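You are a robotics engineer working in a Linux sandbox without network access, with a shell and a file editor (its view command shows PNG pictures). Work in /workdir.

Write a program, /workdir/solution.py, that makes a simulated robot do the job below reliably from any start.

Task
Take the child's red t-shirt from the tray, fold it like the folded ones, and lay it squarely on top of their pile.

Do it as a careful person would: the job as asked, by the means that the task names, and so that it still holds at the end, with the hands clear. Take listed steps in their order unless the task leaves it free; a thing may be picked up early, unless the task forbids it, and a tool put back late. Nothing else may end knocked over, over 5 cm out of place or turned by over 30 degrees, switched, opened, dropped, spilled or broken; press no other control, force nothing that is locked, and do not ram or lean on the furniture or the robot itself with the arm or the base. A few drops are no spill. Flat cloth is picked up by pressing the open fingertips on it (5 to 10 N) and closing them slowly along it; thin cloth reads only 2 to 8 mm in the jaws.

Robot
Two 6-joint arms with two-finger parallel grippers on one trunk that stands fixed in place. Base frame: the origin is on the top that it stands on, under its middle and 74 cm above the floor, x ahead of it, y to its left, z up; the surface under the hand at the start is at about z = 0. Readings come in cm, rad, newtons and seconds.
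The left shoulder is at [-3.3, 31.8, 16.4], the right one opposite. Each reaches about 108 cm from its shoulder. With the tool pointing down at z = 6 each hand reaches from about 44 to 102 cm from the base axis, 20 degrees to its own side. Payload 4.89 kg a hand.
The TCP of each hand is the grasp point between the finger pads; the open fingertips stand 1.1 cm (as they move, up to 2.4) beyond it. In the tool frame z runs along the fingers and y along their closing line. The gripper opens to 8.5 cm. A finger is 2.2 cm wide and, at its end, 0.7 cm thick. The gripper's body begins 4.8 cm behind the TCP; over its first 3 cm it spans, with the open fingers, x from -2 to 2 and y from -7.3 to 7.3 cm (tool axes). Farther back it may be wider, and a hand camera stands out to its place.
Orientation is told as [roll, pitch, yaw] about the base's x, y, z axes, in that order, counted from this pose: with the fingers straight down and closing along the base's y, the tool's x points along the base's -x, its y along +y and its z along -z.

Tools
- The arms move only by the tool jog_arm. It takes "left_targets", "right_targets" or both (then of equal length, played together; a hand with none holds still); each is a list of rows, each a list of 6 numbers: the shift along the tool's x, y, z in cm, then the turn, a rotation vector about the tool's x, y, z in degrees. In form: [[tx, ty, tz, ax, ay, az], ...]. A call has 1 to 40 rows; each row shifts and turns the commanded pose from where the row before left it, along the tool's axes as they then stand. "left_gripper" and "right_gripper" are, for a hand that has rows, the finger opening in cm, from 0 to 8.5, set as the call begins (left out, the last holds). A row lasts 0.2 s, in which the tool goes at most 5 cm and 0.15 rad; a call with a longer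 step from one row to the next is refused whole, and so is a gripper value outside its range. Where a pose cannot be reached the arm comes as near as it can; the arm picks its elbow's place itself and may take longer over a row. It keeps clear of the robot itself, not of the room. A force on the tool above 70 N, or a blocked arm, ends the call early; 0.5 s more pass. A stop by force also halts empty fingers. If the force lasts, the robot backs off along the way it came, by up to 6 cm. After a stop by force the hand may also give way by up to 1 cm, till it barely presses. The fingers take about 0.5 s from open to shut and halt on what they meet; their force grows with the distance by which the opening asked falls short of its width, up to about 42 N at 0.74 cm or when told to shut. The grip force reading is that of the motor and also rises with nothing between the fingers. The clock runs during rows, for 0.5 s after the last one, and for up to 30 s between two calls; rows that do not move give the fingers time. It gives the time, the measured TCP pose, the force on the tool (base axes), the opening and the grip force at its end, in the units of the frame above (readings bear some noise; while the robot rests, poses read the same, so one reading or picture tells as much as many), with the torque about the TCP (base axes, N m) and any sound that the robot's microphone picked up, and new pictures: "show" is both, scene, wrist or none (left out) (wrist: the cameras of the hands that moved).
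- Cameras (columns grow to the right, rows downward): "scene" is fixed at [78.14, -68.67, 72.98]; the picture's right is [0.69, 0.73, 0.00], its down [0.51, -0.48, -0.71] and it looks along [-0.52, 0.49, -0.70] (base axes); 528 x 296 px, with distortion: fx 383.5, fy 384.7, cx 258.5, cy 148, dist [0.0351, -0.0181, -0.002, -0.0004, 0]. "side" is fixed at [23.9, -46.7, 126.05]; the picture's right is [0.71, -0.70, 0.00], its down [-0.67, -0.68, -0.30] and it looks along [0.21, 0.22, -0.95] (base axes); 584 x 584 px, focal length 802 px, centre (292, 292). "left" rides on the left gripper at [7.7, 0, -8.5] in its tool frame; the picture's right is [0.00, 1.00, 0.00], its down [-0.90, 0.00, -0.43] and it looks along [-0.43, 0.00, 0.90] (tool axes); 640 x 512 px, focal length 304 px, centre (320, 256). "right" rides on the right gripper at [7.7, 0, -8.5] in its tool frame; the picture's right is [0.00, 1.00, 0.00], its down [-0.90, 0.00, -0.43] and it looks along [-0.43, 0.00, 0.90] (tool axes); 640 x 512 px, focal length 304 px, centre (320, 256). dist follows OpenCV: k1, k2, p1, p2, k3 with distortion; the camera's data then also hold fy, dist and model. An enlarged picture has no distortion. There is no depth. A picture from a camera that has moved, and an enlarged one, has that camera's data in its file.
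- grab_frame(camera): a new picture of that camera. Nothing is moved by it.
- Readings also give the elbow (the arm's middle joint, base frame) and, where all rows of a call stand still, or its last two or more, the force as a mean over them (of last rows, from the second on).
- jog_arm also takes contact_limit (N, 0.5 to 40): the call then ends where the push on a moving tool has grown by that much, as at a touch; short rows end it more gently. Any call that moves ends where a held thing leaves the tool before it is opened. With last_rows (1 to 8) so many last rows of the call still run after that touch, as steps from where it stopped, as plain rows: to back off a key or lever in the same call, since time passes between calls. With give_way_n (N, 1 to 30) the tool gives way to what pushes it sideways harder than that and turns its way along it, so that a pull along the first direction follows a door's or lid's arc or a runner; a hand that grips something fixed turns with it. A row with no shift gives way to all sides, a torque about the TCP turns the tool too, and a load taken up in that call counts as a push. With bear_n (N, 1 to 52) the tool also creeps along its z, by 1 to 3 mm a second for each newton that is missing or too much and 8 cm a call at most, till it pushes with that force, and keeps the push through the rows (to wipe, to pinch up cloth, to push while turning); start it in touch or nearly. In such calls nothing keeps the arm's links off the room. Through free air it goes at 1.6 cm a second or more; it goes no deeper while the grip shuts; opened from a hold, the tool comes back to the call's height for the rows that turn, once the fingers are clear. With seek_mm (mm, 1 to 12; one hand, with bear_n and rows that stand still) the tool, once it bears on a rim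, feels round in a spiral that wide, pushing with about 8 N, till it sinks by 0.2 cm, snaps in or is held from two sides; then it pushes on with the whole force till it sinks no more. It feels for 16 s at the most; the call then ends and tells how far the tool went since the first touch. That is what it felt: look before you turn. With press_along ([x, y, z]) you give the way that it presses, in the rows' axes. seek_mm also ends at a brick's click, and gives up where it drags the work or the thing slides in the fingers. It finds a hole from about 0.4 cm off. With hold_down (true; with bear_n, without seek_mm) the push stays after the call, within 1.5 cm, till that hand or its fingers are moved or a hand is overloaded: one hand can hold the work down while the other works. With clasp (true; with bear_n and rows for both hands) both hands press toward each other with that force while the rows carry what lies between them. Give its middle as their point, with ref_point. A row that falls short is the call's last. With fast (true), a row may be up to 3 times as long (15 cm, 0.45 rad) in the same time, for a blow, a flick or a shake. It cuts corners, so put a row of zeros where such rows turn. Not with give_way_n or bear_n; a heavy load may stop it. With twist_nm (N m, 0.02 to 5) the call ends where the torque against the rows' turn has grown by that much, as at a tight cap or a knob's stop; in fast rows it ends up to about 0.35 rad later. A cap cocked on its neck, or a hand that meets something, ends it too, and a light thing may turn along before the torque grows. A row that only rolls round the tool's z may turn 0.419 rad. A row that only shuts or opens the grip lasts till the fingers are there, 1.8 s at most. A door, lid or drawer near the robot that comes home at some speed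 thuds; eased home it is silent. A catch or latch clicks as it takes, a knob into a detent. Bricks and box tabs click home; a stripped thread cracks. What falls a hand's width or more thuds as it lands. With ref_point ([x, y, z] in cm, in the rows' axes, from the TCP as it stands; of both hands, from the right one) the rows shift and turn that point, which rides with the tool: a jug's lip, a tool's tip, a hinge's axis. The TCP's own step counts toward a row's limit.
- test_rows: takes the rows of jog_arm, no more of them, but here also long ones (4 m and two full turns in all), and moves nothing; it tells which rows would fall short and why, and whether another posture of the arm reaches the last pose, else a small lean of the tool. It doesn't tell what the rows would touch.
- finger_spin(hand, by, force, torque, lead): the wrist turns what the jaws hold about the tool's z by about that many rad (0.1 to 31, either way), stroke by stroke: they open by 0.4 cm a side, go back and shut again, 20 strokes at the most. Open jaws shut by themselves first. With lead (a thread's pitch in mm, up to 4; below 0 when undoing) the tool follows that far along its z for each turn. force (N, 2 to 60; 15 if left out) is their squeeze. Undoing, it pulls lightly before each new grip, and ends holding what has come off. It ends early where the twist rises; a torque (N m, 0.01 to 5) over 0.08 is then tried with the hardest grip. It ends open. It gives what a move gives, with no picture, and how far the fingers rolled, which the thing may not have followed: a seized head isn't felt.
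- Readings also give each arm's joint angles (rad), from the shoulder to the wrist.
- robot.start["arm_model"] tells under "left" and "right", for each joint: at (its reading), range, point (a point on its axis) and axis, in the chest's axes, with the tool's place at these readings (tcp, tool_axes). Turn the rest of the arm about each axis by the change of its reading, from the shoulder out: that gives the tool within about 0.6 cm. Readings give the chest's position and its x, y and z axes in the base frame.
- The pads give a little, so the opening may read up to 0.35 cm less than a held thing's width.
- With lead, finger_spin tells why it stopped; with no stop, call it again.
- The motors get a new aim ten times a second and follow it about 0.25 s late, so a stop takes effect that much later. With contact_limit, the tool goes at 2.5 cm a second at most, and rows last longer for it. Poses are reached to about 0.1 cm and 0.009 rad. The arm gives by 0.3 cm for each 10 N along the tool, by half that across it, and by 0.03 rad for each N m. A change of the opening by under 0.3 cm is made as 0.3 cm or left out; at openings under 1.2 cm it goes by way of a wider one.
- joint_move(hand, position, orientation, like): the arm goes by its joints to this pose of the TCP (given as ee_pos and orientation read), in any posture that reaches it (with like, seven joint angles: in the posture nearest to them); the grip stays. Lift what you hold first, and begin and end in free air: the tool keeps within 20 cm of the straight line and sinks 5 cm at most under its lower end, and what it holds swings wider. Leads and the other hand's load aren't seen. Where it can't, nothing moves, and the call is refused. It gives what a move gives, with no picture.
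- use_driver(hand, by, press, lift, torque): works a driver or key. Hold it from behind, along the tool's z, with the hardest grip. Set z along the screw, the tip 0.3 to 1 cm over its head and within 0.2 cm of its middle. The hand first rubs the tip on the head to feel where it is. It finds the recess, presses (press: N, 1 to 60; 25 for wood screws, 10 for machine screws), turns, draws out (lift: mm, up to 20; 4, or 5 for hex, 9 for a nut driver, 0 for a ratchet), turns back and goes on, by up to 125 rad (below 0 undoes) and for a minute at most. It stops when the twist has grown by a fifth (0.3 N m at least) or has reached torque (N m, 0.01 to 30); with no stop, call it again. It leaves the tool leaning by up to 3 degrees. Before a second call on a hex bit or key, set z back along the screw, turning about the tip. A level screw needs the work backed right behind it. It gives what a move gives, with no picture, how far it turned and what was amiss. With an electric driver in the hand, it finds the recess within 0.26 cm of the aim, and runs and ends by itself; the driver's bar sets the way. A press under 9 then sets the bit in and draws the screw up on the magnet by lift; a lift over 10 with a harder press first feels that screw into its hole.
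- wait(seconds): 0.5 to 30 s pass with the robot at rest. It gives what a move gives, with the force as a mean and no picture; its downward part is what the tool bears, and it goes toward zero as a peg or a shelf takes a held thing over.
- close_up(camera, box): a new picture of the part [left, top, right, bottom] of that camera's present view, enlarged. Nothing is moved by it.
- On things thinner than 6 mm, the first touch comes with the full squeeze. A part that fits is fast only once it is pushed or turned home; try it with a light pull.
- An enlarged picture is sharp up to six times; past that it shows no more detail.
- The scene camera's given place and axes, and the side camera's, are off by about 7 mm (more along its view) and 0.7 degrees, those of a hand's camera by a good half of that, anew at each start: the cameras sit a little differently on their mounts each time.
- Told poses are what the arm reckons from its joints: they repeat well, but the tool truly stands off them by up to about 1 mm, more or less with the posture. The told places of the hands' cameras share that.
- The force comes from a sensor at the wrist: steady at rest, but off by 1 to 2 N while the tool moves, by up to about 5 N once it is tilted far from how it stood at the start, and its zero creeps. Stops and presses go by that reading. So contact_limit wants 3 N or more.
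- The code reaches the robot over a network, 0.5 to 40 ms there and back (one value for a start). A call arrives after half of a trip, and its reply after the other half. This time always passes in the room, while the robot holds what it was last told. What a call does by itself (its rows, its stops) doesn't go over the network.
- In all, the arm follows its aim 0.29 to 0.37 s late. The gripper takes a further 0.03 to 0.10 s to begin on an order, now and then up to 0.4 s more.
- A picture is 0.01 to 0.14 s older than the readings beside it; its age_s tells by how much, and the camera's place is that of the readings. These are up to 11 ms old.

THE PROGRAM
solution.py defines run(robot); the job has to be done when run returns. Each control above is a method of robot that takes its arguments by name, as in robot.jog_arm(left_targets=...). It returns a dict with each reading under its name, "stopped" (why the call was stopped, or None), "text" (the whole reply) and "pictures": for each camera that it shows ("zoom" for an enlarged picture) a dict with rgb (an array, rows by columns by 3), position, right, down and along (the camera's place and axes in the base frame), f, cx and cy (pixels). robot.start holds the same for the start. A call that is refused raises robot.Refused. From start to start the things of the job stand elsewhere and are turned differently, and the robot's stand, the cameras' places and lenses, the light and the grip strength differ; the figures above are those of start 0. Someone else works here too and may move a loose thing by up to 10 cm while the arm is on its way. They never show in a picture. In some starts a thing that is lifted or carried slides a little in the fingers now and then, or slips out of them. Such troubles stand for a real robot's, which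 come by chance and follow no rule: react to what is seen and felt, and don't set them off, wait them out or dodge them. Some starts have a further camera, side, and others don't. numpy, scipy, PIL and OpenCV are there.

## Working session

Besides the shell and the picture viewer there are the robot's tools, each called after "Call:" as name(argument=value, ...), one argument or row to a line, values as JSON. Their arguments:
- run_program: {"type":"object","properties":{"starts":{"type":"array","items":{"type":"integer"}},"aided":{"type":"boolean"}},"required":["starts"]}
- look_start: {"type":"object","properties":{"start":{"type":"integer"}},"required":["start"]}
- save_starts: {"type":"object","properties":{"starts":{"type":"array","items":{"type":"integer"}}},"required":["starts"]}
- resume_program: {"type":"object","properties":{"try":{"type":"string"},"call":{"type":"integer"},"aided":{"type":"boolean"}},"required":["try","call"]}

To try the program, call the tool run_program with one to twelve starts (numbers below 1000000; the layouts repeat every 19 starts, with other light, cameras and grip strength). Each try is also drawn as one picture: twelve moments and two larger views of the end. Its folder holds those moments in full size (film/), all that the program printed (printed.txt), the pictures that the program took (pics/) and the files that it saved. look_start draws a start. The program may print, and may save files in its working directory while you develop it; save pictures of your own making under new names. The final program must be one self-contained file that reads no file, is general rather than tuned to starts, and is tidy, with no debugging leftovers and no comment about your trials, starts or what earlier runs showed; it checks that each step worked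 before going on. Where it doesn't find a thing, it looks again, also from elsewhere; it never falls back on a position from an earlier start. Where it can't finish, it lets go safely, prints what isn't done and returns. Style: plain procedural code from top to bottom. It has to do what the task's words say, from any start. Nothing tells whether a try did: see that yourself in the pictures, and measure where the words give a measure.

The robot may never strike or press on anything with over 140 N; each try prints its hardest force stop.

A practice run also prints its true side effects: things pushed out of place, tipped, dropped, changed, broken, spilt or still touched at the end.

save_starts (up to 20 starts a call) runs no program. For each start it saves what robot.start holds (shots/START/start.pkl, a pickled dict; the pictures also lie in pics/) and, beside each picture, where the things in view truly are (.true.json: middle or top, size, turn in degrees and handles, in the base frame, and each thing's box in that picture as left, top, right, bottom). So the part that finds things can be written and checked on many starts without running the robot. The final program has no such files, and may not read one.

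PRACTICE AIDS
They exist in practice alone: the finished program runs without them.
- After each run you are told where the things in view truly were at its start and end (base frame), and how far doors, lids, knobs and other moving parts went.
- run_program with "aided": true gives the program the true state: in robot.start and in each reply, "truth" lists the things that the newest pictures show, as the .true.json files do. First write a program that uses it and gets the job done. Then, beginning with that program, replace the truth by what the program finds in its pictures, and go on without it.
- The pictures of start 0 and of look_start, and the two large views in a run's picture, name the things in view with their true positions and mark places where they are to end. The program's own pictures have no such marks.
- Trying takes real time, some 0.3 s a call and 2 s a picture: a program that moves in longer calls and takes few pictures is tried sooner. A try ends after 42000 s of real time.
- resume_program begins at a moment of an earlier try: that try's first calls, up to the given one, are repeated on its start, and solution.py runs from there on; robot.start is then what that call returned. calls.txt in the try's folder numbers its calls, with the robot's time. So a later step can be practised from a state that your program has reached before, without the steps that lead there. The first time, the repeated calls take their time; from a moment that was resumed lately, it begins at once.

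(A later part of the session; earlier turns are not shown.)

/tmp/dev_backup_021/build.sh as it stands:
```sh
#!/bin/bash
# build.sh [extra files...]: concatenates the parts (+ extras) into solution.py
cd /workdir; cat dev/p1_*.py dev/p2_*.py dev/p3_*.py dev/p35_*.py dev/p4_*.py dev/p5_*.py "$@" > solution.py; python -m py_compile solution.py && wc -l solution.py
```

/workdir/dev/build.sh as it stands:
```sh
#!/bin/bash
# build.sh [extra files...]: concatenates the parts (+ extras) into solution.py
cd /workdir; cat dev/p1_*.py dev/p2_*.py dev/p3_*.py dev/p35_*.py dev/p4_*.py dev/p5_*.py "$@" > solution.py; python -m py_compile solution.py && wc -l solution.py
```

```bash
cd /workdir; cat dev/p2_look.py dev/p3_find.py dev/p35_shirt.py
```

```text
# ---------------------------------------------------------------- looking

def camera_pose(tcp, axes):
    return tcp + axes @ CAMERA_PLACE, CAMERA_AXES @ np.swapaxes(axes, -1, -2)


def to_pixels(eye, axes, points, focal=FOCAL, middle=PICTURE_MIDDLE):
    local = (points - eye[..., None, :]) @ np.swapaxes(axes, -1, -2)
    return focal * local[..., :2] / np.maximum(local[..., 2:], 1e-3) + middle


def in_sight(hand, q, other_q, points):
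    """Which of the points the hand's camera sees, past its fingers, the arms and the mast."""
    eye, axes = camera_pose(*tool_pose(hand, q))
    column, row = np.moveaxis(to_pixels(eye, axes, points), -1, 0)
    aside = np.abs(column - PICTURE_MIDDLE[0])
    seen = (aside < 315) & (row > 4) & ((row < 296) | (aside < 80) & (row < 440))
    rays = (*np.broadcast_arrays(eye[..., None, None, :], points[:, None, :]), np.zeros(1))
    for starts, ends, radii in (pick(links(hand, q), slice(0, 6)), links(OTHER[hand], other_q), MAST):
        seen &= gap(rays, (starts[..., None, :, :], ends[..., None, :, :], radii)) > 0
    return seen


def shown(view, places, z=0.0):
    return in_sight(view["hand"], view["q"], view["other_q"], raised(places, z))


def sample(view, layer, places, z=0.0):
    """The values of one of the view's layers at these places."""
    pixels = to_pixels(view["eye"], view["axes"], raised(places, z), *view["lens"])
    return ndimage.map_coordinates(view[layer], np.moveaxis(pixels[..., ::-1], -1, 0), order=1, mode="nearest")


def take_picture(hand, close_up_of=None):
    """A picture with its camera's place. Its layers for red and for yellow are near 0 on wood or white."""
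    if close_up_of is None:
        picture = world["robot"].grab_frame(camera=hand)["pictures"][hand]
    else:
        middle = to_pixels(*camera_pose(*pose(hand)), close_up_of[None])[0].clip(80, 2 * PICTURE_MIDDLE - 81)
        box = np.r_[middle - 80, middle + 80].astype(int).tolist()
        picture = world["robot"].close_up(camera=hand, box=box)["pictures"]["zoom"]
    axes = np.array([picture["right"], picture["down"], picture["along"]], float)
    red, green, blue = np.moveaxis(cv2.GaussianBlur(picture["rgb"].astype("f4"), (0, 0), 0.8) + 4, -1, 0)
    hue, light = np.log(red * blue / green ** 2), np.log(red * green * blue) / 3
    return {"red": hue, "yellow": -hue * np.exp(light) / 160, "warmth": np.log(red / blue), "brown": red - blue,
            "light": light, "eye": picture["position"] + world["offsets"][hand] @ axes, "axes": axes,
            "lens": (picture["f"], np.array([picture["cx"], picture["cy"]])),
            "hand": hand, "q": joints(hand), "other_q": joints(OTHER[hand])}


def calibrate(hand):
    """Note how far the hand's camera sits off its told place, from two pictures that are half a turn apart."""
    eye = np.array([32.0, -8.0 * MIRROR[hand], 52.0])
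    axes = leaning(np.arange(16) * np.pi / 8, np.arcsin(-CAMERA_AXES[2, 0]), 0, 0)
    q = joints_for(hand, eye - axes @ CAMERA_PLACE, axes).reshape(2, 8, 6)
    cost = np.nan_to_num(crowding(clearance(hand, q, PARKED)) + np.abs(q[..., 5]), nan=999).sum(0)
    views = []
    for goal in q[:, cost.argmin()]:
        travel({hand: goal, OTHER[hand]: PARKED})
        views.append(take_picture(hand))
    lights = [sample(view, "light", square(eye[:2], 16, 0.2)) for view in views]
    details = [ndimage.gaussian_filter(light, 1) - ndimage.gaussian_filter(light, 6) for light in lights]
    fits = cv2.matchTemplate(details[1], details[0][20:-20, 20:-20], cv2.TM_CCOEFF_NORMED)
    shift = 0.2 * (np.array(np.unravel_index(fits.argmax(), fits.shape)) - 20)
    print("   calibrate", hand, (shift / 2).round(2), fits.max().round(2))  # DEV
    if fits.max() > 0.25:
        world["offsets"][hand] = views[0]["axes"] @ raised(shift / 2, 0)


def look(places, avoid=(), heights=(46, 54, 62)):
    """Take a picture of these places from as straight above as can be, and not from the places to avoid."""
    middle = (places.min(0) + places.max(0)) / 2
    offsets = [radius * direction(angle) for radius in (9, 18, 30, 45) for angle in np.arange(8) * np.pi / 4]
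    eyes = np.array([raised(middle + offset, z) for offset in [0] + offsets for z in heights])
    aims = unit(raised(middle, 0) - eyes)
    slants = Rotation.from_rotvec(np.cross(-UP, aims) / np.sinc(np.arccos(-aims[:, 2:]) / np.pi)).as_matrix()
    rolls = leaning(np.arange(16) * np.pi / 8, 0.2, 0, 0)
    axes = (slants[:, None] @ rolls).reshape(-1, 3, 3)
    eyes = eyes.repeat(len(rolls), 0)
    slant_cost = 14 * (length(eyes[:, :2] - middle) / eyes[:, 2]) ** 2 + 0.03 * eyes[:, 2]
    slant_cost += sum(20 * (length(eyes - eye) < 14) for eye in avoid)
    choices = []
    for hand in HANDS:
        q = joints_for(hand, eyes - axes @ CAMERA_PLACE, axes)
        for other_q in (joints(OTHER[hand]), PARKED):
            cost = slant_cost + crowding(clearance(hand, q, other_q)) + 0.8 * np.abs(q - joints(hand)).max(1)
            cost += 0.8 * np.abs(other_q - joints(OTHER[hand])).max()
            fit = np.flatnonzero(cost < 100)
            cost = cost[fit] + 60 * (~in_sight(hand, q[fit], other_q, raised(places, 0))).mean(1)
            choices += [(cost[k], hand, q[fit[k]], other_q) for k in np.argsort(cost)[:1]]
    if not choices:
        raise Setback("no camera can be brought to look")
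    _, hand, q, other_q = min(choices, key=lambda choice: choice[0])
    travel({hand: q, OTHER[hand]: other_q})
    return take_picture(hand)


def disc(middle, radius):
    """Some places that stand for a round patch."""
    return middle + np.concatenate([share * radius * direction(np.arange(count) * 2 * np.pi / count)
                                    for share, count in ((0, 1), (0.55, 7), (1, 16))])


# ---------------------------------------------------------------- finding the table, the tray and the pile

def frame(middle, along, size=(0.0, 0.0)):
    """A level frame or box. Its first coordinate runs along, its second one to the left of that."""
    along = unit(np.asarray(along, float))
    return {"middle": np.asarray(middle, float), "along": along, "axes": np.array([along, leftward(along)]),
            "size": np.asarray(size, float)}


def to_frame(box, places):
    return (places - box["middle"]) @ box["axes"].T


def from_frame(box, local):
    return box["middle"] + np.asarray(local, float) @ box["axes"]


def depth_in(box, places):
    """How far the places are inside the box; below 0 outside it."""
    return (box["size"] / 2 - np.abs(to_frame(box, places))).min(-1)


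def angle_between(first, second):
    return wrap(heading(second["along"]) - heading(first["along"]))


def turned(box, toward):
    """The same box, with the one of its four directions that points most nearly this way as its first."""
    quarters = int(np.rint(wrap(heading(toward) - heading(box["along"])) / (np.pi / 2)))
    return frame(box["middle"], direction(heading(box["along"]) + quarters * np.pi / 2), np.roll(box["size"], quarters))


def square(middle, half, cell):
    """A square grid of places."""
    marks = np.arange(-half, half + cell / 2, cell)
    return middle + np.stack(np.meshgrid(marks, marks, indexing="ij"), -1)


def fit_box(places, scores, seed, cell):
    """The rectangle round the seed in which the scores of the places have the greatest sum."""
    jitter = np.random.default_rng(0).uniform(-0.5, 0.5, (scores.size, 2))
    cells, scores = (places.reshape(-1, 2) - seed) / cell + jitter, scores.ravel()
    zero = int(length(cells).max()) + 2
    best = -np.inf, None
    for angle in np.radians(np.arange(90)):
        box = frame(seed, direction(angle))
        bins = (cells @ box["axes"].T + zero).astype(int)
        bounds = np.full((2, 2), zero) + [-(zero // 8), zero // 8]
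        for axis in (0, 1, 0, 1):
            between = (bins[:, 1 - axis] > bounds[1 - axis, 0]) & (bins[:, 1 - axis] <= bounds[1 - axis, 1])
            total = np.cumsum(np.bincount(bins[between, axis], scores[between], 2 * zero))
            bounds[axis] = total[:zero].argmin(), zero + total[zero:].argmax()
        gain = total[bounds[1, 1]] - total[bounds[1, 0]]
        if gain > best[0]:
            edges = (bounds + 1 - zero) * cell
            best = gain, frame(from_frame(box, edges.mean(1)), box["along"], edges[:, 1] - edges[:, 0])
    return best[1]


def find_table(views):
    """The table's top: the rectangle that is as brown as the wood on which the robot stands."""
    places = square(0, 110, 1.0).reshape(-1, 2)
    stand = (np.abs(places[:, 0] - 6) < 16) & (np.abs(places[:, 1]) < 34)
    brown = np.full(len(places), -np.inf)
    for view in views:
        seen = shown(view, places) & (length(places - view["eye"][:2]) < 85)
        if (seen & stand).sum() > 100:
            values = sample(view, "brown", places)
            brown[seen] = np.maximum(brown, values / np.median(values[seen & stand]))[seen]
    known = np.isfinite(brown)
    if not known.any():
        raise Setback("the table is not to be seen")
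    divide = (1 + np.percentile(brown[known], 20)) / 2
    return fit_box(places, np.where(known, np.clip(5 * (brown - divide), -1, 1), -0.02), np.zeros(2), 1.0)


def find_patch(views, colour, z):
    """The middle of the largest red or yellow patch on the table; else None."""
    places = square(0, 110, 1.0)
    on_table = depth_in(world["table"], places) > 0
    best = 60, None
    for view in views:
        mask = on_table & (sample(view, colour, places, z) > 0.25)
        mask[mask] = shown(view, places[mask], z)
        labels, count = ndimage.label(ndimage.binary_opening(mask, iterations=2))
        for label in range(1, count + 1):
            if (labels == label).sum() > best[0]:
                best = (labels == label).sum(), places[labels == label].mean(0)
    return best[1]


def find_tray(view, seed):
    """The tray's rim: the box round the seed that is paler than the wood next to it; else None."""
    places = square(seed, 30, 0.5)
    known = depth_in(world["table"], places) > 0
    known[known] = shown(view, places[known], TRAY_RIM)
    tan = sample(view, "warmth", places, TRAY_RIM) - 0.2 * sample(view, "light", places, TRAY_RIM)
    red, away = sample(view, "red", places, TRAY_RIM) > 0.15, length(places - seed)
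    inner, outer = tan[known & ~red & (away < 12)], tan[known & ~red & (away > 22)]
    if min(len(inner), len(outer)) < 100 or np.median(outer) - np.median(inner) < 0.08:
        return None
    tan = np.where(red & (away < 15), np.median(inner), np.where(known, tan, np.median(outer)))
    return fit_box(places, ndimage.gaussian_filter(tan, 7) - tan - 0.01, seed, 0.5)


def find_board(view, guess):
    """The board under the pile: the outline about the guess that is most plainly paler inside than out; else None."""
    marks = np.linspace(-0.44, 0.44, 9)
    rim = np.concatenate([(0.5 + 1j * marks) * 1j ** quarter for quarter in range(4)])
    rim, outs = rim.real * BOARD[0] + 1j * rim.imag * BOARD[1], 1j ** np.arange(4).repeat(len(marks))
    view = dict(view, tan=view["warmth"] - 0.2 * view["light"])
    middle, angle = guess["middle"], heading(guess["along"])
    for step, count in ((1.0, 11), (0.4, 4), (0.15, 4)):
        middles, angles = square(middle, step * count, step).reshape(-1, 2), angle + 0.06 * step * np.arange(-count, count + 1)
        edges = np.exp(1j * angles)[:, None, None] * (rim + np.outer((1, -1), outs) * (0.25 + 0.6 * step))
        tan = sample(view, "tan", middles[:, None, None, None] + np.stack([edges.real, edges.imag], -1), BOARD_HEIGHT)
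        fits = np.clip((tan[:, :, 0] - tan[:, :, 1]) / 0.2, -0.3, 1).mean(-1)
        place, turn = np.unravel_index(fits.argmax(), fits.shape)
        middle, angle = middles[place], angles[turn]
    print("   board", middle.round(1), np.degrees(angle).round(1), fits.max().round(2))  # DEV
    return frame(middle, direction(angle), BOARD) if fits.max() > 0.4 else None


def seams(view, places, z):
    """How strongly fine dark lines show at the places of a grid with cells of 0.2 cm."""
    light = sample(view, "light", places, z)
    return ndimage.gaussian_filter(ndimage.grey_closing(light, size=7) - light, 1)


def find_pile(view):
    """The top shirt of the pile, pointing from its collar to its folded end; None if it is not in sight."""
    z = PILE_HEIGHT - 0.4
    seed = find_patch([view], "yellow", z)
    if seed is None:
        return None
    places = square(seed, 20, 0.25)
    hue = sample(view, "red", places, z)
    divide = (np.median(hue[length(places - seed) < 6]) + np.median(hue[length(places - seed) > 17])) / 2
    box = fit_box(places, np.clip(12 * (divide - hue), -1, 1), seed, 0.25)
    if not shown(view, from_frame(box, square(0, 0.5, 0.25).reshape(-1, 2) * box["size"]), z).all():
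        return None
    ends = [turned(box, direction(heading(box["along"]) + quarter * np.pi / 2)) for quarter in range(4)]
    box = max(ends, key=lambda end: seams(view, from_frame(
        end, square([4.6 - end["size"][0] / 2, 0], 3.2, 0.2)), z).mean())
    collar, rounding = 0.9, 0.9
    return frame(from_frame(box, (-collar / 2, 0)), box["along"], box["size"] + (collar + rounding, rounding))


# ---------------------------------------------------------------- finding the shirt

def find_shirt(view, z):
    """The shirt's cells, its outline and which of the outline is in sight; None if it is not there."""
    seed = find_patch([view], "red", z)
    if seed is None:
        return None
    places = square(seed, 48, 0.25)
    red, light = sample(view, "red", places, z) > RED, sample(view, "light", places, z)
    depth = depth_in(world["table"], places)
    red &= (depth > 0) | (depth > -5) & (light > np.median(light[red & (depth > 0)]) - 0.5)
    labels, _ = ndimage.label(ndimage.binary_opening(red, iterations=2))
    mask = ndimage.binary_fill_holes(labels == 1 + np.bincount(labels.ravel(), minlength=2)[1:].argmax())
    if not mask.any():
        return None
    cells, outline = places[mask], places[mask & ~ndimage.binary_erosion(mask)]
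    clear = shown(view, outline + unit(outline - cells.mean(0)), z)
    return {"cells": cells, "outline": outline, "clear": clear, "places": places, "mask": mask, "z": z,
            "area": mask.sum() * 0.25 ** 2, "hand": view["hand"]}


def shirt_box(shirt):
    """The rectangle that the shirt fills best."""
    return fit_box(shirt["places"][::2, ::2], 2.0 * shirt["mask"][::2, ::2] - 1, shirt["cells"].mean(0), 0.5)


def extreme(places, toward):
    return places[(places @ toward).argmax()]


def tip_of(shirt, toward, radius=2.5):
    """The middle of the cloth that lies farthest out in a direction."""
    reach = shirt["cells"] @ toward
    end = extreme(shirt["cells"], toward)
    return shirt["cells"][(reach > reach.max() - radius) & (length(shirt["cells"] - end) < 3 * radius)].mean(0)


def far_ends(shirt, across=None):
    """The shirt's two ends in about this direction, or else in that of its greatest length."""
    if across is None:
        directions = direction(np.radians(np.arange(180)))
        across = directions[np.ptp(shirt["outline"] @ directions.T, axis=0).argmax()]
    for _ in range(3):
        ends = np.array([tip_of(shirt, across), tip_of(shirt, -across)])
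        across = unit(ends[0] - ends[1])
    return ends


def hem_corners(shirt, down):
    """Places just inside the two corners that lie in this direction, the left one first."""
    return np.array([extreme(shirt["outline"], down + 0.6 * out) - 1.8 * down - 1.2 * out
                     for out in (leftward(down), -leftward(down))])


def find_body(shirt):
    """The frame of a shirt that is spread out, from its collar toward its hem; None if it is not spread out."""
    box = shirt_box(shirt)
    box = turned(box, box["axes"][box["size"].argmax()])
    if np.abs(box["size"] - BODY + (2.5, 0)).max() > 6:
        return None
    v, u = to_frame(box, shirt["cells"]).T
    box = turned(box, -box["along"] * np.sign(v[np.abs(u) > box["size"][1] / 2].sum() or 1))
    v = to_frame(box, shirt["outline"])[:, 0]
    return frame(from_frame(box, (v.min(), 0)), box["along"], (np.ptp(v), box["size"][1]))


def lies_flat(shirt, body):
    """Whether the body has its full size and its corners, and both sleeves show."""
    v, u = to_frame(body, shirt["outline"]).T
    out = np.abs(u) - body["size"][1] / 2
    sleeves = [out[(side * u > 0) & (v < 20)].max(initial=0) for side in (1, -1)]
    corners = [(out + v - body["size"][0])[side * u > 0].max() for side in (1, -1)]
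    print("   flat?", body["size"].round(1), np.round(sleeves, 1), np.round(corners, 1), np.abs(out[(v > 22) & (v < body["size"][0] - 5)]).max().round(1), shirt["area"])  # DEV
    return (np.all(np.abs(body["size"] - BODY) < 2.5) and min(sleeves) > 2 and min(corners) > -3.5
            and np.abs(out[(v > 22) & (v < body["size"][0] - 5)]).max() < 2)


def shows_front(shirt, body):
    """Whether the deep neckline of the shirt's front is to be seen below the collar."""
    view = take_picture(shirt["hand"], raised(from_frame(body, (7, 0)), 0.5))
    grid = square(np.array([7.0, 0.0]), 7, 0.2)
    lines = seams(view, from_frame(body, grid + 0.1 * grid[..., 1:] ** 2 * (-1, 0)), 0.5)[:, 20:-20].mean(1)
    v = grid[:, 0, 0]
    print("   neck", (1000 * lines[::2]).astype(int).tolist())  # DEV
    return lines[(v > 4.5) & (v < 9)].max() > 1.6 * lines[v > 9.5].max()


def track(body, known, outline):
    """The frame, moved so that the known places in it lie on the outline again."""
    tree = cKDTree(outline)
    for _ in range(40):
        placed = from_frame(body, known)
        distances, nearest = tree.query(placed)
        good = distances <= np.percentile(distances, 85)
        old, new = placed[good], outline[nearest[good]]
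        turn = np.angle(np.vdot((old - old.mean(0)) @ (1, 1j), (new - new.mean(0)) @ (1, 1j)))
        middle = from_frame(frame(new.mean(0), direction(turn)), body["middle"] - old.mean(0))
        body = frame(middle, direction(heading(body["along"]) + turn), body["size"])
    return body
```

```bash
cd /workdir; cat dev/x_log.py dev/x_slide.py dev/sub.py; cat dev/t/t13.py dev/t/t7.py; ls dev dev/t; cat dev/mock.py
```

```text
def widths(F, shirt):
    q = to_frame(F, shirt["outline"]); lo, hi = q[:, 0].min(), q[:, 0].max(); o = []
    for v in lo + (hi - lo) * np.array([.1, .25, .4, .55, .7, .85, .95]):
        k = abs(q[:, 0] - v) < .4
        if k.any(): o.append('%.1f/%.1f' % (q[k, 1].min(), q[k, 1].max()))
    return ' '.join(o) + ' v %.1f %.1f' % (lo, hi)


def dev_start(robot):
    import builtins, time, pickle
    log = open('log.txt', 'w', buffering=1); t0 = time.time()
    def say(*a):
        builtins.print('%5.1f %4d' % (world.get("reading", {}).get("time_s", 0), time.time() - t0), *a, file=log)
        if not str(a[0]).startswith((' ', 'pass', 'fold', 'carry')): builtins.print(*a)
    G = globals(); G['print'] = say
    real_take, real_jog, views = take_picture, jog, []
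    def take(*a):
        v = real_take(*a); views.append({k: v[k] for k in ('eye', 'axes', 'lens', 'hand', 'q', 'other_q')})
        pickle.dump(dict(views=views, **{k: world.get(k) for k in ('table', 'tray', 'pile')}), open('state.pkl', 'wb'))
        return v
    def jog2(rows, grip=None, **o):
        s = real_jog(rows, grip, **o)
        if s and 'contact_limit' not in o: say('   STOP', s)
        return s
    G['take_picture'], G['jog'] = take, jog2


def do_job():
    red, yellow = survey()
    see_pile(yellow); world["tray"] = None
    home = world["pile"]
    B = frame((-27, 7), direction(np.radians(140)), FOLDED)
    cost, goal = plan_delivery(B, home); print("   goal", cost, goal["middle"], np.degrees(heading(goal["along"])))
    slide_pile(goal)
    slide_pile(home)
def sub(f,a,b):
    f='/workdir/dev/'+f; s=open(f).read(); assert s.count(a)==1,(f,s.count(a),a); open(f,'w').write(s.replace(a,b))
def between(f,a,b,new):
    f='/workdir/dev/'+f; s=open(f).read(); i=s.index(a); j=s.index(b,i+1) if b else len(s); open(f,'w').write(s[:i]+new+s[j:])
from t7 import *
SITES={2:[(-20,4,-40)],3:[(-22,4,-45)],6:[(-22,2,-35)],7:[(-20,4,-40)],11:[(-24,2,-40)],13:[(-20,2,-45)],14:[(-20,2,-40)],16:[(-16,4,-25)],5:[(8,-14,155)],8:[(24,-22,-140),(8,-14,155)],18:[(24,-22,-140),(10,-14,155)],9:[(22,10,160)],15:[(16,-6,160)]}
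for lay in map(int,sys.argv[1:]):
    setup(lay); P=S.world['pile']
    for x,y,a in SITES[lay]+[]:
        site=S.frame((x,y),S.direction(np.radians(a))); B=S.frame(S.from_frame(site,(-7,0)),-site['along'],S.FOLDED); t=time.time()
        c,G=S.plan_delivery(B,P)
        print(lay,P['middle'].astype(int),int(np.degrees(S.heading(P['along']))),a,'%s %.0f c%.0f'%(G['middle'].astype(int),np.degrees(S.heading(G['along'])),c),round(time.time()-t),sep=' | ',flush=True)
        for a,b in ((P,G),(G,P)):
            for k in range(6):
                if S.length(a['middle']-b['middle'])<2 and abs(S.angle_between(a,b))<.12: break
                w,a=S.plan_slide(a,b)
            print('t',round(time.time()-t))
import sys,time,io,contextlib; sys.path.insert(0,'/workdir/dev')
from data import *
from mock import Mock
W=pickle.load(open('/workdir/dev/worlds.pkl','rb')); reach=pickle.load(open('/workdir/dev/reach.pkl','rb'))
def q(f,*a):
    b=io.StringIO()
    with contextlib.redirect_stdout(b):
        try: r=f(*a)
        except S.Setback as e: r=None; print('FAIL')
    x=b.getvalue()
    for k in ['np.float64','   option','   alone',"'",'[',']','(',')',',']: x=x.replace(k,'')
    return r,x.replace('left ','L').replace('right ','R').replace('\n',';')
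def folds(site):
    o=[]
    for s in(1,-1):
        for a,b,h in(((-30,20),(-30,-2),1.8),((-.7,15.3),(-2.2,3),1.2)):
            o.append(q(S.plan_fold,S.from_frame(site,[a[0],s*a[1]]),S.from_frame(site,[b[0],s*b[1]]),h)[1])
    o.append(q(S.plan_fold,S.from_frame(site,[-.5,0]),S.from_frame(site,[-34,0]),2.4)[1])
    B=S.frame(S.from_frame(site,[-29.7,0]),site['along'],(25,18)); o.append(' carry'+q(S.plan_carry,B,S.world['pile'])[1]); return ''.join(o)
def setup(lay):
    m=Mock(S,lay); S.world.update(W[lay],reach=reach); P=S.world['pile']=dict(W[lay]['pile']); S.world['trail']={}; return m
if __name__=='__main__':
  for lay in map(int,sys.argv[1:]):
    setup(lay); first=S.frame((-46,30),S.direction(np.radians(135)))
    for c,site in S.best_sites('hem',30.5,1)[:9]:
        o=S.pass_options('hem',S.from_frame(first,[(0,15),(0,-15)]),30.5,{1:[(c,site)]})
        t=time.time(); x=q(S.best_pass,'hem',o[:1])[1]; t1=time.time()
        print(lay,x,folds(site),round(t1-t,1),round(time.time()-t1,1))
dev:
__pycache__
build.sh
counter
data.py
fin.py
kin.py
lib0.py
lib1.py
mock.py
mont.py
old
ortho.py
p1_arms.py
p2_look.py
p35_shirt.py
p3_find.py
p4_plan.py
p5_steps.py
plan_view.py
pre.py
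reach.pkl
shirts.py
show.py
sub.py
t
worlds.pkl
x_cal.py
x_carry.py
x_exp.py
x_gather.py
x_log.py
x_probe.py
x_slide.py

dev/t:
mkworlds.py
reach_c.py
t11.py
t12.py
t13.py
t6.py
t7.py
"""Kinematic stand-in for the robot, to test planning offline."""
import pickle,numpy as np
from scipy.spatial.transform import Rotation as Rot
class Mock:
    class Refused(Exception): pass
    def __init__(s,S,layout):
        s.S=S; s.start=pickle.load(open(f'/workdir/shots/{layout}/start.pkl','rb')); s.r=dict(s.start); s.log=[]; s.worst=99
        S.world.clear(); S.world.update(robot=s,reading=s.start)
        s.P={h:S.pose(h) for h in S.HANDS}; s.q={h:S.joints_for(h,*s.P[h]) for h in S.HANDS}
    def jog_arm(s,**k):
        S=s.S; r=dict(s.r); n=max(len(k.get(h+'_targets',[])) for h in S.HANDS); assert 1<=n<=40
        for i in range(n):
            for h in S.HANDS:
                if h+'_targets' in k:
                    row=np.array(k[h+'_targets'][i]); p,R=s.P[h]; assert np.linalg.norm(row[:3])<=5 and np.linalg.norm(np.radians(row[3:]))<=.15
                    s.P[h]=(p+R@row[:3],R@Rot.from_rotvec(np.radians(row[3:])).as_matrix()); q=S.joints_for(h,*s.P[h])
                    if not np.abs(q-s.q[h]).max()<.6: print('MOCK jump',h,s.q[h].round(2),q.round(2))
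                    s.q[h]=q
            c=min(S.clearance(h,s.q[h],s.q[S.OTHER[h]]) for h in S.HANDS); s.worst=min(s.worst,c)
            if c<-.5: print('MOCK clearance',round(float(c),1),[s.P[h][0].round() for h in S.HANDS])
            s.log.append({h:s.q[h] for h in S.HANDS})
        for h in S.HANDS:
            r[h+'_ee_pos']=s.P[h][0].tolist(); r[h+'_orientation']=Rot.from_matrix(s.P[h][1]@S.TOOL_DOWN).as_euler('xyz').tolist(); r[h+'_joint angles']=np.insert(s.q[h],2,0).tolist()
            if h+'_gripper' in k: r[h+'_opening']=max(k[h+'_gripper'],.3)
        r['time_s']=round(r['time_s']+.2*n+.5,1); r['stopped']=None; r['text']=''; s.r=r; return r
    def grab_frame(s,camera):
        eye,ax=s.S.camera_pose(*s.P[camera])
        return {'pictures':{camera:dict(rgb=np.zeros((512,640,3),'u1'),position=eye,right=ax[0],down=ax[1],along=ax[2])}}
```

```bash
cd /workdir; dev/build.sh dev/x_log.py
```

```text
1486 solution.py
```

Call:
run_program(
  starts=[532,533,536,537,540,550],
)

```text
start 532: the program ran to its end; ended at 273 s after 132 calls; force stops 0; side effects: none; picture: runs/033_start532/film.png
truly, at the start (base frame, cm): small red t-shirt middle [54.9, -38.4, 3.9], its own corners (two of the hem, then the upper outer ends) [[59.6, -38.5, 0.7], [55.6, -37.2, 0.5], [51.5, -30.5, 0.5], [55.4, -48.7, 0.5]], the middle of its top edge [49.5, -38.9, 1.1], 20% lying open; wash tray middle [54.5, -38.9, 1.6], turned 81.0 degrees
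truly, at the end (base frame, cm): small red t-shirt middle [53.9, 36.1, 6.4], its own corners (two of the hem, then the upper outer ends) [[47.1, 35.3, 7.4], [46.7, 40.9, 6.0], [51.3, 41.1, 6.7], [54.4, 32.3, 5.8]], the middle of its top edge [43.6, 35.3, 5.1], 30% lying open; folded t-shirt middle [53.0, 36.0, 3.9], turned 82.0 degrees; folded t-shirt middle [53.3, 37.5, 1.8], turned 80.0 degrees; linen board middle [53.2, 36.5, 0.4], turned 81.0 degrees

start 533: the program ran to its end; ended at 326 s after 135 calls; force stops 0; side effects: none; picture: runs/033_start533/film.png
truly, at the start (base frame, cm): small red t-shirt middle [53.7, -37.8, 3.9], its own corners (two of the hem, then the upper outer ends) [[58.3, -37.3, 0.7], [54.2, -36.6, 0.5], [49.2, -30.5, 0.5], [55.5, -48.0, 0.5]], the middle of its top edge [48.3, -39.1, 1.1], 21% lying open; wash tray middle [53.3, -38.4, 1.6], turned 89.0 degrees
truly, at the end (base frame, cm): small red t-shirt middle [52.8, 27.3, 6.3], its own corners (two of the hem, then the upper outer ends) [[45.5, 22.8, 5.5], [48.3, 28.9, 6.5], [49.0, 29.4, 7.2], [49.1, 20.5, 6.2]], the middle of its top edge [42.0, 24.9, 5.1], 29% lying open; folded t-shirt middle [51.8, 26.9, 3.9], turned 94.0 degrees; folded t-shirt middle [51.6, 27.6, 1.8], turned 91.0 degrees; linen board middle [51.9, 27.4, 0.4], turned 92.0 degrees

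start 536: the program ran to its end; ended at 309 s after 133 calls; force stops 0; side effects: none; picture: runs/033_start536/film.png
truly, at the start (base frame, cm): small red t-shirt middle [57.6, -49.3, 3.9], its own corners (two of the hem, then the upper outer ends) [[62.1, -48.1, 0.7], [57.9, -48.1, 0.5], [52.0, -42.9, 0.5], [61.1, -59.1, 0.5]], the middle of its top edge [52.5, -51.5, 1.1], 20% lying open; folded t-shirt middle [51.8, 15.5, 3.9], turned 112.0 degrees; folded t-shirt middle [51.6, 16.3, 1.8], turned 110.0 degrees; linen board middle [51.8, 16.0, 0.4], turned 111.0 degrees; wash tray middle [57.3, -50.0, 1.6], turned 98.0 degrees
truly, at the end (base frame, cm): small red t-shirt middle [53.3, 16.1, 6.5], its own corners (two of the hem, then the upper outer ends) [[49.3, 9.4, 5.1], [48.3, 15.8, 7.0], [49.4, 19.4, 7.1], [54.6, 7.4, 7.6]], the middle of its top edge [42.5, 12.0, 5.1], 30% lying open; folded t-shirt middle [51.9, 15.5, 3.9], turned 112.0 degrees; folded t-shirt middle [51.6, 16.3, 1.8], turned 110.0 degrees; linen board middle [51.8, 16.0, 0.4], turned 111.0 degrees

start 537: the program ran to its end; ended at 336 s after 96 calls; force stops 0; side effects: none; picture: runs/033_start537/film.png
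truly, at the start (base frame, cm): small red t-shirt middle [66.8, -28.7, 3.9], its own corners (two of the hem, then the upper outer ends) [[69.9, -25.3, 0.7], [66.4, -27.4, 0.5], [58.6, -26.2, 0.5], [74.9, -35.2, 0.5]], the middle of its top edge [63.7, -33.2, 1.1], 21% lying open; folded t-shirt middle [21.0, 15.4, 3.9], turned 155.0 degrees; wash tray middle [66.9, -29.4, 1.6], turned 130.0 degrees; folded t-shirt middle [20.4, 15.7, 1.8], turned 153.0 degrees; linen board middle [20.6, 15.7, 0.4], turned 154.0 degrees
truly, at the end (base frame, cm): small red t-shirt middle [29.1, -28.0, 0.5], its own corners (two of the hem, then the upper outer ends) [[24.8, -54.8, 1.0], [51.9, -41.8, 0.6], [39.3, -12.7, 0.1], [9.8, -28.9, 0.1]], the middle of its top edge [20.2, -10.1, 0.2], 92% lying open; wash tray middle [66.9, -29.4, 1.6], turned 130.0 degrees; folded t-shirt middle [21.0, 15.4, 3.9], turned 155.0 degrees; folded t-shirt middle [20.4, 15.7, 1.8], turned 153.0 degrees; linen board middle [20.6, 15.7, 0.4], turned 154.0 degrees
The shirt is not folded on the pile: the left hand did not get where it was to go (out of reach).

start 540: the program ran to its end; ended at 341 s after 151 calls; force stops 0; side effects: none; picture: runs/033_start540/film.png
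truly, at the start (base frame, cm): small red t-shirt middle [68.3, -27.9, 3.9], its own corners (two of the hem, then the upper outer ends) [[71.6, -24.6, 0.7], [67.9, -26.6, 0.5], [60.2, -24.9, 0.5], [76.1, -34.8, 0.5]], the middle of its top edge [64.9, -32.2, 1.1], 20% lying open; wash tray middle [68.4, -28.6, 1.6], turned 127.0 degrees
truly, at the end (base frame, cm): small red t-shirt middle [18.7, 17.1, 6.5], its own corners (two of the hem, then the upper outer ends) [[21.2, 8.9, 6.4], [13.0, 11.2, 6.1], [16.0, 16.0, 5.7], [22.1, 12.5, 7.3]], the middle of its top edge [14.3, 6.9, 5.1], 28% lying open; folded t-shirt middle [17.8, 15.2, 3.9], turned 157.0 degrees; folded t-shirt middle [17.1, 15.6, 1.8], turned 155.0 degrees; linen board middle [17.4, 15.5, 0.4], turned 156.0 degrees

start 550: the program ran to its end; ended at 436 s after 104 calls; force stops 0; side effects: none; picture: runs/033_start550/film.png
truly, at the start (base frame, cm): small red t-shirt middle [59.2, -20.6, 3.9], its own corners (two of the hem, then the upper outer ends) [[62.9, -17.8, 0.7], [59.1, -19.3, 0.5], [51.6, -16.7, 0.5], [66.1, -28.4, 0.5]], the middle of its top edge [55.3, -24.5, 1.1], 20% lying open; wash tray middle [59.2, -21.4, 1.6], turned 120.0 degrees
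truly, at the end (base frame, cm): small red t-shirt middle [30.1, -14.7, 0.9], its own corners (two of the hem, then the upper outer ends) [[17.1, -18.3, 0.2], [26.8, -40.3, 0.8], [11.9, -10.7, 1.4], [42.9, 2.2, 0.1]], the middle of its top edge [35.3, 0.6, 0.2], 56% lying open; wash tray middle [59.6, -21.0, 1.6], turned 119.0 degrees
The shirt is not folded on the pile: the hands have no way to spread the shirt from where it lies.
```

```bash
cd /workdir; for s in 532 533 536 540; do echo == $s; grep -v "option\|folding\|apart\|hover\|neck" runs/033_start$s/log.txt | tail -9; done; cat dev/fin.py
```

```text
== 532
223.7 2456    pinch [('left', 0.44, [59.7, 9.1, 2.8], 0), ('right', 0.55, [62.5, -5.9, 2.8], 0)]
234.6 2684    box [22.8443713 18.       ] -9.0/8.7 -9.1/9.0 -9.2/9.1 -9.0/9.3 -9.1/9.2 -9.2/9.6 -9.1/9.2 v -11.4 11.5
237.5 2687    pile (array([53.1, 36.3]), array([22.3 , 18.15]), np.float64(-7.0))
237.5 2689    slide [0. 0.] 0.0
237.5 2691 carry 3.3 [22.8 18. ]
253.4 2914    pinch [('left', 0.35, [39.7, 4.7, 3.3], 0), ('right', 0.55, [42.2, -9.5, 3.4], 1)]
272.7 3335    box [21.78516525 20.5       ] -11.0/10.2 -10.8/11.1 -10.4/10.5 -10.0/10.2 -9.8/9.6 -10.2/9.0 -9.7/8.2 v -10.9 11.4
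272.7 3335    result -10.7/10.5 -10.6/11.3 -10.2/10.7 -9.8/10.4 -9.6/9.9 -9.9/9.3 -9.4/8.5 v -10.8 11.5
272.7 3335    slide [0. 0.] 0.0
== 533
280.9 2792    pinch [('left', 0.4, [37.1, -14.6, 2.8], 0), ('right', 0.75, [22.8, -18.6, 2.8], 0)]
291.3 3049    box [23.07269434 18.        ] -8.9/7.7 -9.1/8.6 -8.8/8.7 -9.2/9.2 -9.4/9.4 -8.5/9.5 -7.9/9.5 v -11.5 11.9
293.6 3052    pile (array([52. , 26.8]), array([22.3, 18.4]), np.float64(5.0))
293.6 3054    slide [0. 0.] 0.0
293.6 3055 carry 12.0 [23.1 18. ]
309.4 3193    pinch [('left', 0.64, [31.9, 6.8, 3.3], 15), ('right', 0.64, [17.5, 2.9, 3.4], 0)]
325.8 3534    box [22.76246935 19.5       ] -10.0/10.6 -10.4/11.1 -10.0/10.4 -9.3/9.8 -8.7/9.7 -8.8/9.3 -8.8/9.4 v -11.4 11.7
325.8 3534    result -9.8/10.5 -10.4/11.0 -10.2/10.4 -9.4/9.6 -8.7/9.8 -8.6/9.5 -8.5/9.6 v -11.6 11.5
325.8 3534    slide [0. 0.] 0.0
== 536
258.8 2679    pinch [('left', 0.4, [53.6, -19.5, 2.8], 0), ('right', 0.37, [45.4, -31.6, 2.8], 0)]
268.9 2914    box [23.7178314 20.       ] -8.2/8.7 -9.3/9.2 -9.7/9.6 -10.5/10.1 -10.4/10.0 -9.9/10.0 -9.7/10.1 v -11.9 12.3
271.7 2917    pile (array([51.9, 15.3]), array([22.8 , 18.65]), np.float64(24.0))
271.7 2919    slide [0. 0.] 0.0
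271.7 2920 carry 0.0 [23.7 20. ]
292.5 3220    pinch [('left', 0.81, [36.1, -6.4, 3.3], 0), ('right', 0.56, [27.0, -20.0, 3.2], 0)]
309.3 3535    box [23.20118993 20.        ] -9.9/9.8 -10.1/10.4 -9.8/10.3 -10.2/10.0 -10.4/10.1 -9.9/9.6 -9.8/9.7 v -11.6 12.1
309.3 3535    result -9.2/10.5 -9.4/11.1 -9.2/10.8 -9.9/10.5 -10.1/10.4 -9.7/9.8 -9.6/9.9 v -11.6 12.2
309.3 3535    slide [0. 0.] 0.0
== 540
290.3 3160    pinch [('left', 0.43, [53.6, 6.7, 2.8], 0), ('right', 0.82, [61.4, -6.2, 2.8], 0)]
300.9 3350    box [23.20514049 18.        ] -8.5/9.0 -8.8/9.0 -9.6/9.1 -9.0/9.1 -8.9/9.2 -9.2/9.4 -9.1/9.3 v -11.6 11.9
303.5 3353    pile (array([18. , 15.3]), array([22.05, 18.65]), np.float64(67.0))
303.5 3355    slide [0. 0.] 0.0
303.5 3356 carry 4.3 [23.2 18. ]
322.7 3606    pinch [('left', 0.69, [35.0, -5.3, 3.3], 0), ('right', 0.76, [42.4, -17.6, 3.2], 0)]
340.6 3835    box [22.29760118 19.        ] -9.6/10.1 -10.1/10.7 -10.2/10.1 -9.8/9.6 -9.4/9.2 -8.8/8.7 -9.1/8.5 v -11.1 11.3
340.6 3835    result -9.5/10.2 -10.0/10.8 -10.1/10.2 -9.7/9.7 -9.3/9.3 -8.7/8.8 -9.0/8.6 v -10.2 12.3
340.6 3835    slide [0. 0.] 0.0
#!/usr/bin/env python3
# fin.py cols px_per_cm run[:index]... : orthophoto of the last picture on the pile's plane, with the pile's outline
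import sys; sys.path.insert(0,'/workdir/dev')
from data import *; from shirts import load
cols,sc=int(sys.argv[1]),float(sys.argv[2]); ims=[]
for r in sys.argv[3:]:
    r,_,k=r.partition(':'); r=glob.glob('/workdir/runs/'+r.replace('_','_start',1))[0]; st=pickle.load(open(r+'/state.pkl','rb')); P=st['pile']
    f=[f for f in sorted(glob.glob(r+'/pics/*.png'),key=lambda f:int(f.split('/')[-1].split('_')[0])) if 'zoom' not in f][int(k or -1)]
    im=ortho(load(f),patch(P['middle'],S.heading(-P['along']),17,sc),6.5)
    a=((17-P['size'][::-1]/2)*sc).astype(int); cv2.rectangle(im,tuple(a.tolist()),tuple((int(34*sc)-a).tolist()),(255,0,0),1)
    ims.append(label(im,r.split('start')[-1]+' '+f.split('/')[-1][:-4]))
sheet(ims,cols)
```

```bash
cd /workdir; for s in 537 550; do echo == $s; grep -v "apart\|hover\|neck" runs/033_start$s/log.txt | cut -c1-220; done
```

```text
== 537
 13.7   19    calibrate left [-0.1  0. ] 0.98
 30.8   35    calibrate right [-0.3 -0.1] 0.95
 43.5   50    pile (array([21. , 15.5]), array([22.3 , 18.65]), np.float64(67.0))
 46.6   64    option 26.7 sleeves 1 [ 50. -22.] -45 dp 11.4
 46.6   70    option 28.1 sleeves 1 [ 44. -28.] -45 dp 14.9
 46.6   70 pass sleeves 1 [[57.3, -25.9], [76.4, -31.2]] sleeves 1 [ 50. -22.] -45
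 72.7  334    pinch [('left', 0.43, [57.3, -25.9, 3.1], 0), ('right', 0.48, [77.1, -31.4, 3.2], 15)]
 92.0  912    option 38.6 hem -1 [  8. -14.] 155 dp 33.2
 92.0  915       folding [10.   3.  30.7  1.1 22.1 36.7]
 92.0  917    option 56.4 hem 1 [52. -2.] 40 dp 39.1
 92.0  920       folding [ 1.1  1.1  1.1  1.1  inf 33.2]
 92.0  922    option 59.4 hem -1 [ 10. -12.] 140 dp 23.4
 92.0  925       folding [43.2  6.1  2.7  1.8  0.9 17.1]
 92.0  928    option 68.0 hem 1 [50.  0.] 50 dp 38.0
 92.0  933       folding [ 1.1  1.1  1.1  1.1  inf 43.7]
 92.0  935    option 75.2 hem 1 [ 38. -46.] -65 dp inf
 92.0  937    option 76.5 hem 1 [46. -6.] 45 dp 40.5
 92.0  943       folding [ 2.3  3.5  1.1  1.1  inf 45.2]
 92.0  945    option 79.2 hem -1 [ 28. -18.] 105 dp 28.0
 92.0  948       folding [50.4  5.8  1.6  1.1  inf 12.2]
 92.0  950    option 79.5 hem -1 [ 24. -18.] 115 dp 32.9
 92.0  953       folding [36.1  3.8  3.5  1.1  inf 14.7]
 92.0  953 pass hem 1 [[24.1, -14.5], [43.7, 4.3]] hem -1 [  8. -14.] 155
144.6 1244    pinch [('left', 0.43, [43.7, 4.3, 2.6], 0), ('right', 0.29, [24.2, -14.4, 2.6], 0)]
164.5 1613    flat? [43.8 32.5] [5.  3.6] [-1.9 -1.9] 0.8 1402.25
164.5 1617    option 12.4 sleeves -1 [ 20. -44.] -165 dp 41.6
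164.5 1619    option 13.3 sleeves -1 [ 18. -36.] -155 dp 40.2
164.5 1621    option 13.6 sleeves -1 [ 18. -36.] -125 dp 45.9
164.5 1623    option 13.9 sleeves -1 [ 18. -40.] -175 dp 40.7
164.5 1624    option 14.2 sleeves -1 [ 20. -42.] -150 dp 44.5
164.5 1626    option 14.4 sleeves -1 [ 16. -30.] -160 dp 41.6
164.5 1628    option 14.5 sleeves -1 [ 20. -34.] -115 dp 52.9
164.5 1630    option 14.6 sleeves -1 [ 30. -22.] -135 dp 37.1
164.5 1632    option 14.6 sleeves -1 [ 24. -28.] -135 dp 39.1
164.5 1634    option 15.5 sleeves -1 [ 18. -32.] -170 dp 40.3
164.5 1634 pass sleeves -1 [[40.2, -10.2], [23.9, -43.9]] sleeves -1 [ 30. -22.] -135
202.5 1835    pinch [('left', 0.48, [40.2, -10.2, 2.7], 0), ('right', 0.6, [24.7, -43.1, 2.9], 29)]
217.7 2291    option 16.6 hem 1 [52. -2.] 40 dp 0.5
217.7 2294       folding [ 1.1  1.1  1.1  1.1  inf 33.2]
217.7 2296    option 22.5 hem 1 [ 38. -46.] -65 dp 14.6
217.7 2300       folding [ 1.1 11.3  3.5 16.   9.7 49.3]
217.7 2302    option 27.4 hem 1 [50.  0.] 50 dp 1.0
217.7 2308       folding [ 1.1  1.1  1.1  1.1  inf 43.7]
217.7 2310    option 31.2 hem 1 [ 36. -48.] -75 dp 20.8
217.7 2313       folding [ 1.1  1.7  3.6 37.5 23.1 51.1]
217.7 2315    option 35.2 hem 1 [46. -6.] 45 dp 4.0
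217.7 2321       folding [ 2.3  3.5  1.1  1.1  inf 45.2]
217.7 2324    option 38.6 hem 1 [ 38. -42.] -55 dp 14.0
217.7 2334       folding [ 1.1 19.8  3.4 12.5  7.2 33.1]
217.7 2336    option 45.3 hem 1 [ 40. -52.] -70 dp 14.5
217.7 2339       folding [ 1.9 41.4  1.6  7.3 24.  43.5]
217.7 2339 pass hem 1 [[36.5, 5.2], [56.8, -14.6]] hem 1 [ 38. -46.] -65
264.4 2525    pinch [('left', 0.4, [36.6, 5.1, 2.6], 1), ('right', 0.36, [56.8, -14.6, 2.6], 0)]
294.9 2938    flat? [44.5 32.5] [4.6 2.5] [-2.2 -1.7] 0.9 1397.3125
294.9 2942    option 25.9 sleeves -1 [ 18. -36.] -125 dp inf
294.9 2944    option 26.1 sleeves -1 [ 18. -36.] -155 dp inf
294.9 2946    option 26.6 sleeves -1 [ 20. -34.] -115 dp 374.8
294.9 2948    option 26.7 sleeves -1 [ 20. -44.] -165 dp inf
294.9 2950    option 27.1 sleeves -1 [ 20. -42.] -150 dp inf
294.9 2952    option 27.4 sleeves -1 [ 16. -30.] -160 dp inf
294.9 2954    option 27.6 sleeves -1 [ 24. -28.] -135 dp inf
294.9 2957    option 28.0 sleeves -1 [ 30. -22.] -135 dp inf
294.9 2959    option 28.1 sleeves -1 [ 18. -40.] -175 dp inf
294.9 2961    option 28.2 sleeves -1 [ 14. -32.] -150 dp inf
294.9 2961 pass sleeves -1 [[10.4, -28.2], [43.6, -14.2]] sleeves -1 [ 20. -34.] -115
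336.3 3048 The shirt is not folded on the pile: the left hand did not get where it was to go (out of reach).
== 550
 13.5   18    calibrate left [-0.4 -0.1] 0.96
 30.8   35    calibrate right [-0.4  0.5] 0.88
 43.4   49    pile (array([16.1, 20.7]), array([22.05, 18.4 ]), np.float64(43.0))
 46.3   63    option 22.3 sleeves 1 [ 18. -34.] -110 dp inf
 46.3   68    option 24.7 sleeves 1 [ 22. -30.] -100 dp inf
 46.3   73    option 25.1 sleeves 1 [ 38. -22.] -30 dp 22.6
 46.3   77    option 26.6 sleeves 1 [ 40. -20.] 30 dp 20.5
 46.3   79    option 26.9 sleeves 1 [ 44. -28.] 25 dp 21.8
 46.3   81    option 28.8 sleeves 1 [ 14. -32.] -120 dp inf
 46.3   83    option 30.3 sleeves -1 [ 18. -44.] -160 dp 51.3
 46.3   85    option 31.7 sleeves -1 [ 18. -40.] -150 dp 50.0
 46.3   87    option 32.3 sleeves 1 [ 36. -16.] 35 dp 19.0
 46.3   89    option 32.4 sleeves -1 [ 16. -36.] -160 dp 48.0
 46.3   89 pass sleeves 1 [[50.5, -16.2], [68.4, -24.8]] sleeves 1 [ 38. -22.] -30
 88.4  387    pinch [('left', 0.41, [50.5, -16.3, 3.1], 1), ('right', 0.37, [69.0, -25.1, 3.2], 15)]
110.2 1052    option 81.8 hem 1 [ 36. -42.] -60 dp inf
110.2 1054    option 109.7 hem 1 [38.  2.] 50 dp inf
110.2 1055    option 113.8 hem 1 [ 34. -36.] -50 dp 157.2
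110.2 1063       folding [ 1.1  1.1  4.5 47.   inf 72.3]
110.2 1064    option 116.4 hem 1 [ 34. -46.] -70 dp inf
110.2 1064 pass hem 1 [[11.8, -22.1], [28.1, 1.3]] hem 1 [ 34. -36.] -50
155.3 1234    pinch [('left', 0.31, [11.6, -21.7, 2.8], 15), ('right', 0.31, [29.0, 0.6, 2.7], 30)]
186.8 1771    flat? [43.9 32.5] [2.9 2.8] [-0.3 -4.8] 1.5 1348.875
186.8 1774    option 34.8 hem 1 [ 36. -42.] -60 dp 40.1
186.8 1782       folding [ 1.1  3.6  3.8 36.1  9.9 66.7]
186.8 1783    option 59.6 hem 1 [ 34. -46.] -70 dp 53.6
186.8 1791       folding [ 1.1  1.9  4.5 48.1 21.  88.4]
186.8 1792    option 71.4 hem 1 [ 34. -36.] -50 dp 47.2
186.8 1800       folding [ 1.1  1.1  4.5 47.   inf 72.3]
186.8 1801    option 81.5 hem 1 [38.  2.] 50 dp 25.9
186.8 1814       folding [  inf   1.1   1.1   1.1  79.2 163.4]
186.8 1814 pass hem 1 [[42.8, -26.6], [25.2, -44.5]] hem 1 [ 36. -42.] -60
241.6 2096    pinch [('left', 0.41, [42.7, -26.7, 2.6], 1), ('right', 0.41, [25.8, -44.8, 2.7], 15)]
269.2 2498    flat? [43.3 32. ] [2.2 3.4] [-2.6 -3.6] 1.4 1312.9375
269.2 2500    option 33.8 hem 1 [ 36. -42.] -60 dp 35.8
269.2 2508       folding [ 1.1  3.6  3.8 36.1  9.9 66.7]
269.2 2510    option 58.7 hem 1 [ 34. -46.] -70 dp 50.3
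269.2 2518       folding [ 1.1  1.9  4.5 48.1 21.  88.4]
269.2 2520    option 70.3 hem 1 [ 34. -38.] -50 dp 48.6
269.2 2527       folding [  1.1   5.3   4.5  39.2  22.4 111.7]
269.2 2529    option 81.4 hem 1 [38.  2.] 50 dp 23.8
269.2 2542       folding [  inf   1.1   1.1   1.1  79.2 163.4]
269.2 2542 pass hem 1 [[48.3, -36.4], [25.8, -47.3]] hem 1 [ 36. -42.] -60
321.7 2804    pinch [('left', 0.44, [48.2, -36.4, 2.6], 0), ('right', 0.41, [26.3, -47.9, 2.8], 15)]
345.4 3165    flat? [44.2 33. ] [3.3 2.8] [-3.6 -2.5] 2.2 1382.1875
345.4 3167    option 31.2 sleeves 1 [ 18. -34.] -110 dp inf
345.4 3169    option 34.0 sleeves 1 [ 22. -30.] -100 dp inf
345.4 3170    option 35.9 sleeves 1 [ 38. -22.] -30 dp 47.5
345.4 3172    option 36.4 sleeves 1 [ 14. -32.] -120 dp inf
345.4 3174    option 39.9 sleeves 1 [ 40. -20.] 30 dp 45.9
345.4 3175    option 40.9 sleeves 1 [ 20. -28.] -115 dp inf
345.4 3177    option 45.2 sleeves 1 [ 36. -16.] 35 dp 43.7
345.4 3179    option 45.3 sleeves 1 [ 40. -18.] -40 dp 40.0
345.4 3181    option 46.1 sleeves 1 [ 36. -22.] -45 dp 47.3
345.4 3182    option 47.8 sleeves 1 [ 42. -14.] -50 dp 41.0
345.4 3182 pass sleeves 1 [[33.9, -4.9], [25.6, -49.8]] sleeves 1 [ 38. -22.] -30
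384.9 3381    pinch [('left', 0.37, [33.9, -5.0, 2.6], 0), ('right', 0.37, [25.4, -51.0, 2.6], 30)]
403.6 3590    option 122.4 hem 1 [ 36. -42.] -60 dp inf
403.6 3593    option 116.7 hem 1 [ 36. -42.] -60 dp inf
403.6 3595    option 106.5 hem 1 [ 36. -42.] -60 dp inf
403.6 3596    option 111.5 hem 1 [ 36. -42.] -60 dp inf
403.6 3598    option 117.7 hem 1 [ 36. -42.] -60 dp inf
403.6 3600    option 114.0 hem 1 [ 36. -42.] -60 dp inf
403.6 3601    option 110.5 hem 1 [ 36. -42.] -60 dp inf
403.6 3603    option 116.7 hem 1 [ 36. -42.] -60 dp inf
403.6 3604    option 120.4 hem 1 [ 36. -42.] -60 dp inf
403.6 3606    option 121.5 hem 1 [ 36. -42.] -60 dp inf
403.6 3608    option 116.5 hem 1 [ 36. -42.] -60 dp inf
403.6 3609    option 104.3 hem 1 [ 36. -42.] -60 dp 189.5
403.6 3617       folding [ 1.1  3.6  3.8 36.1  9.9 66.7]
403.6 3618    option 85.9 relay 1 [ 22. -16.] -70 dp inf
403.6 3620    option 113.1 hem 1 [ 36. -42.] -60 dp inf
435.8 3643 The shirt is not folded on the pile: the hands have no way to spread the shirt from where it lies.
```

```bash
cd /workdir; python dev/fin.py 2 14 033_532 033_533 033_536 033_540
```

```text
(no output)
```

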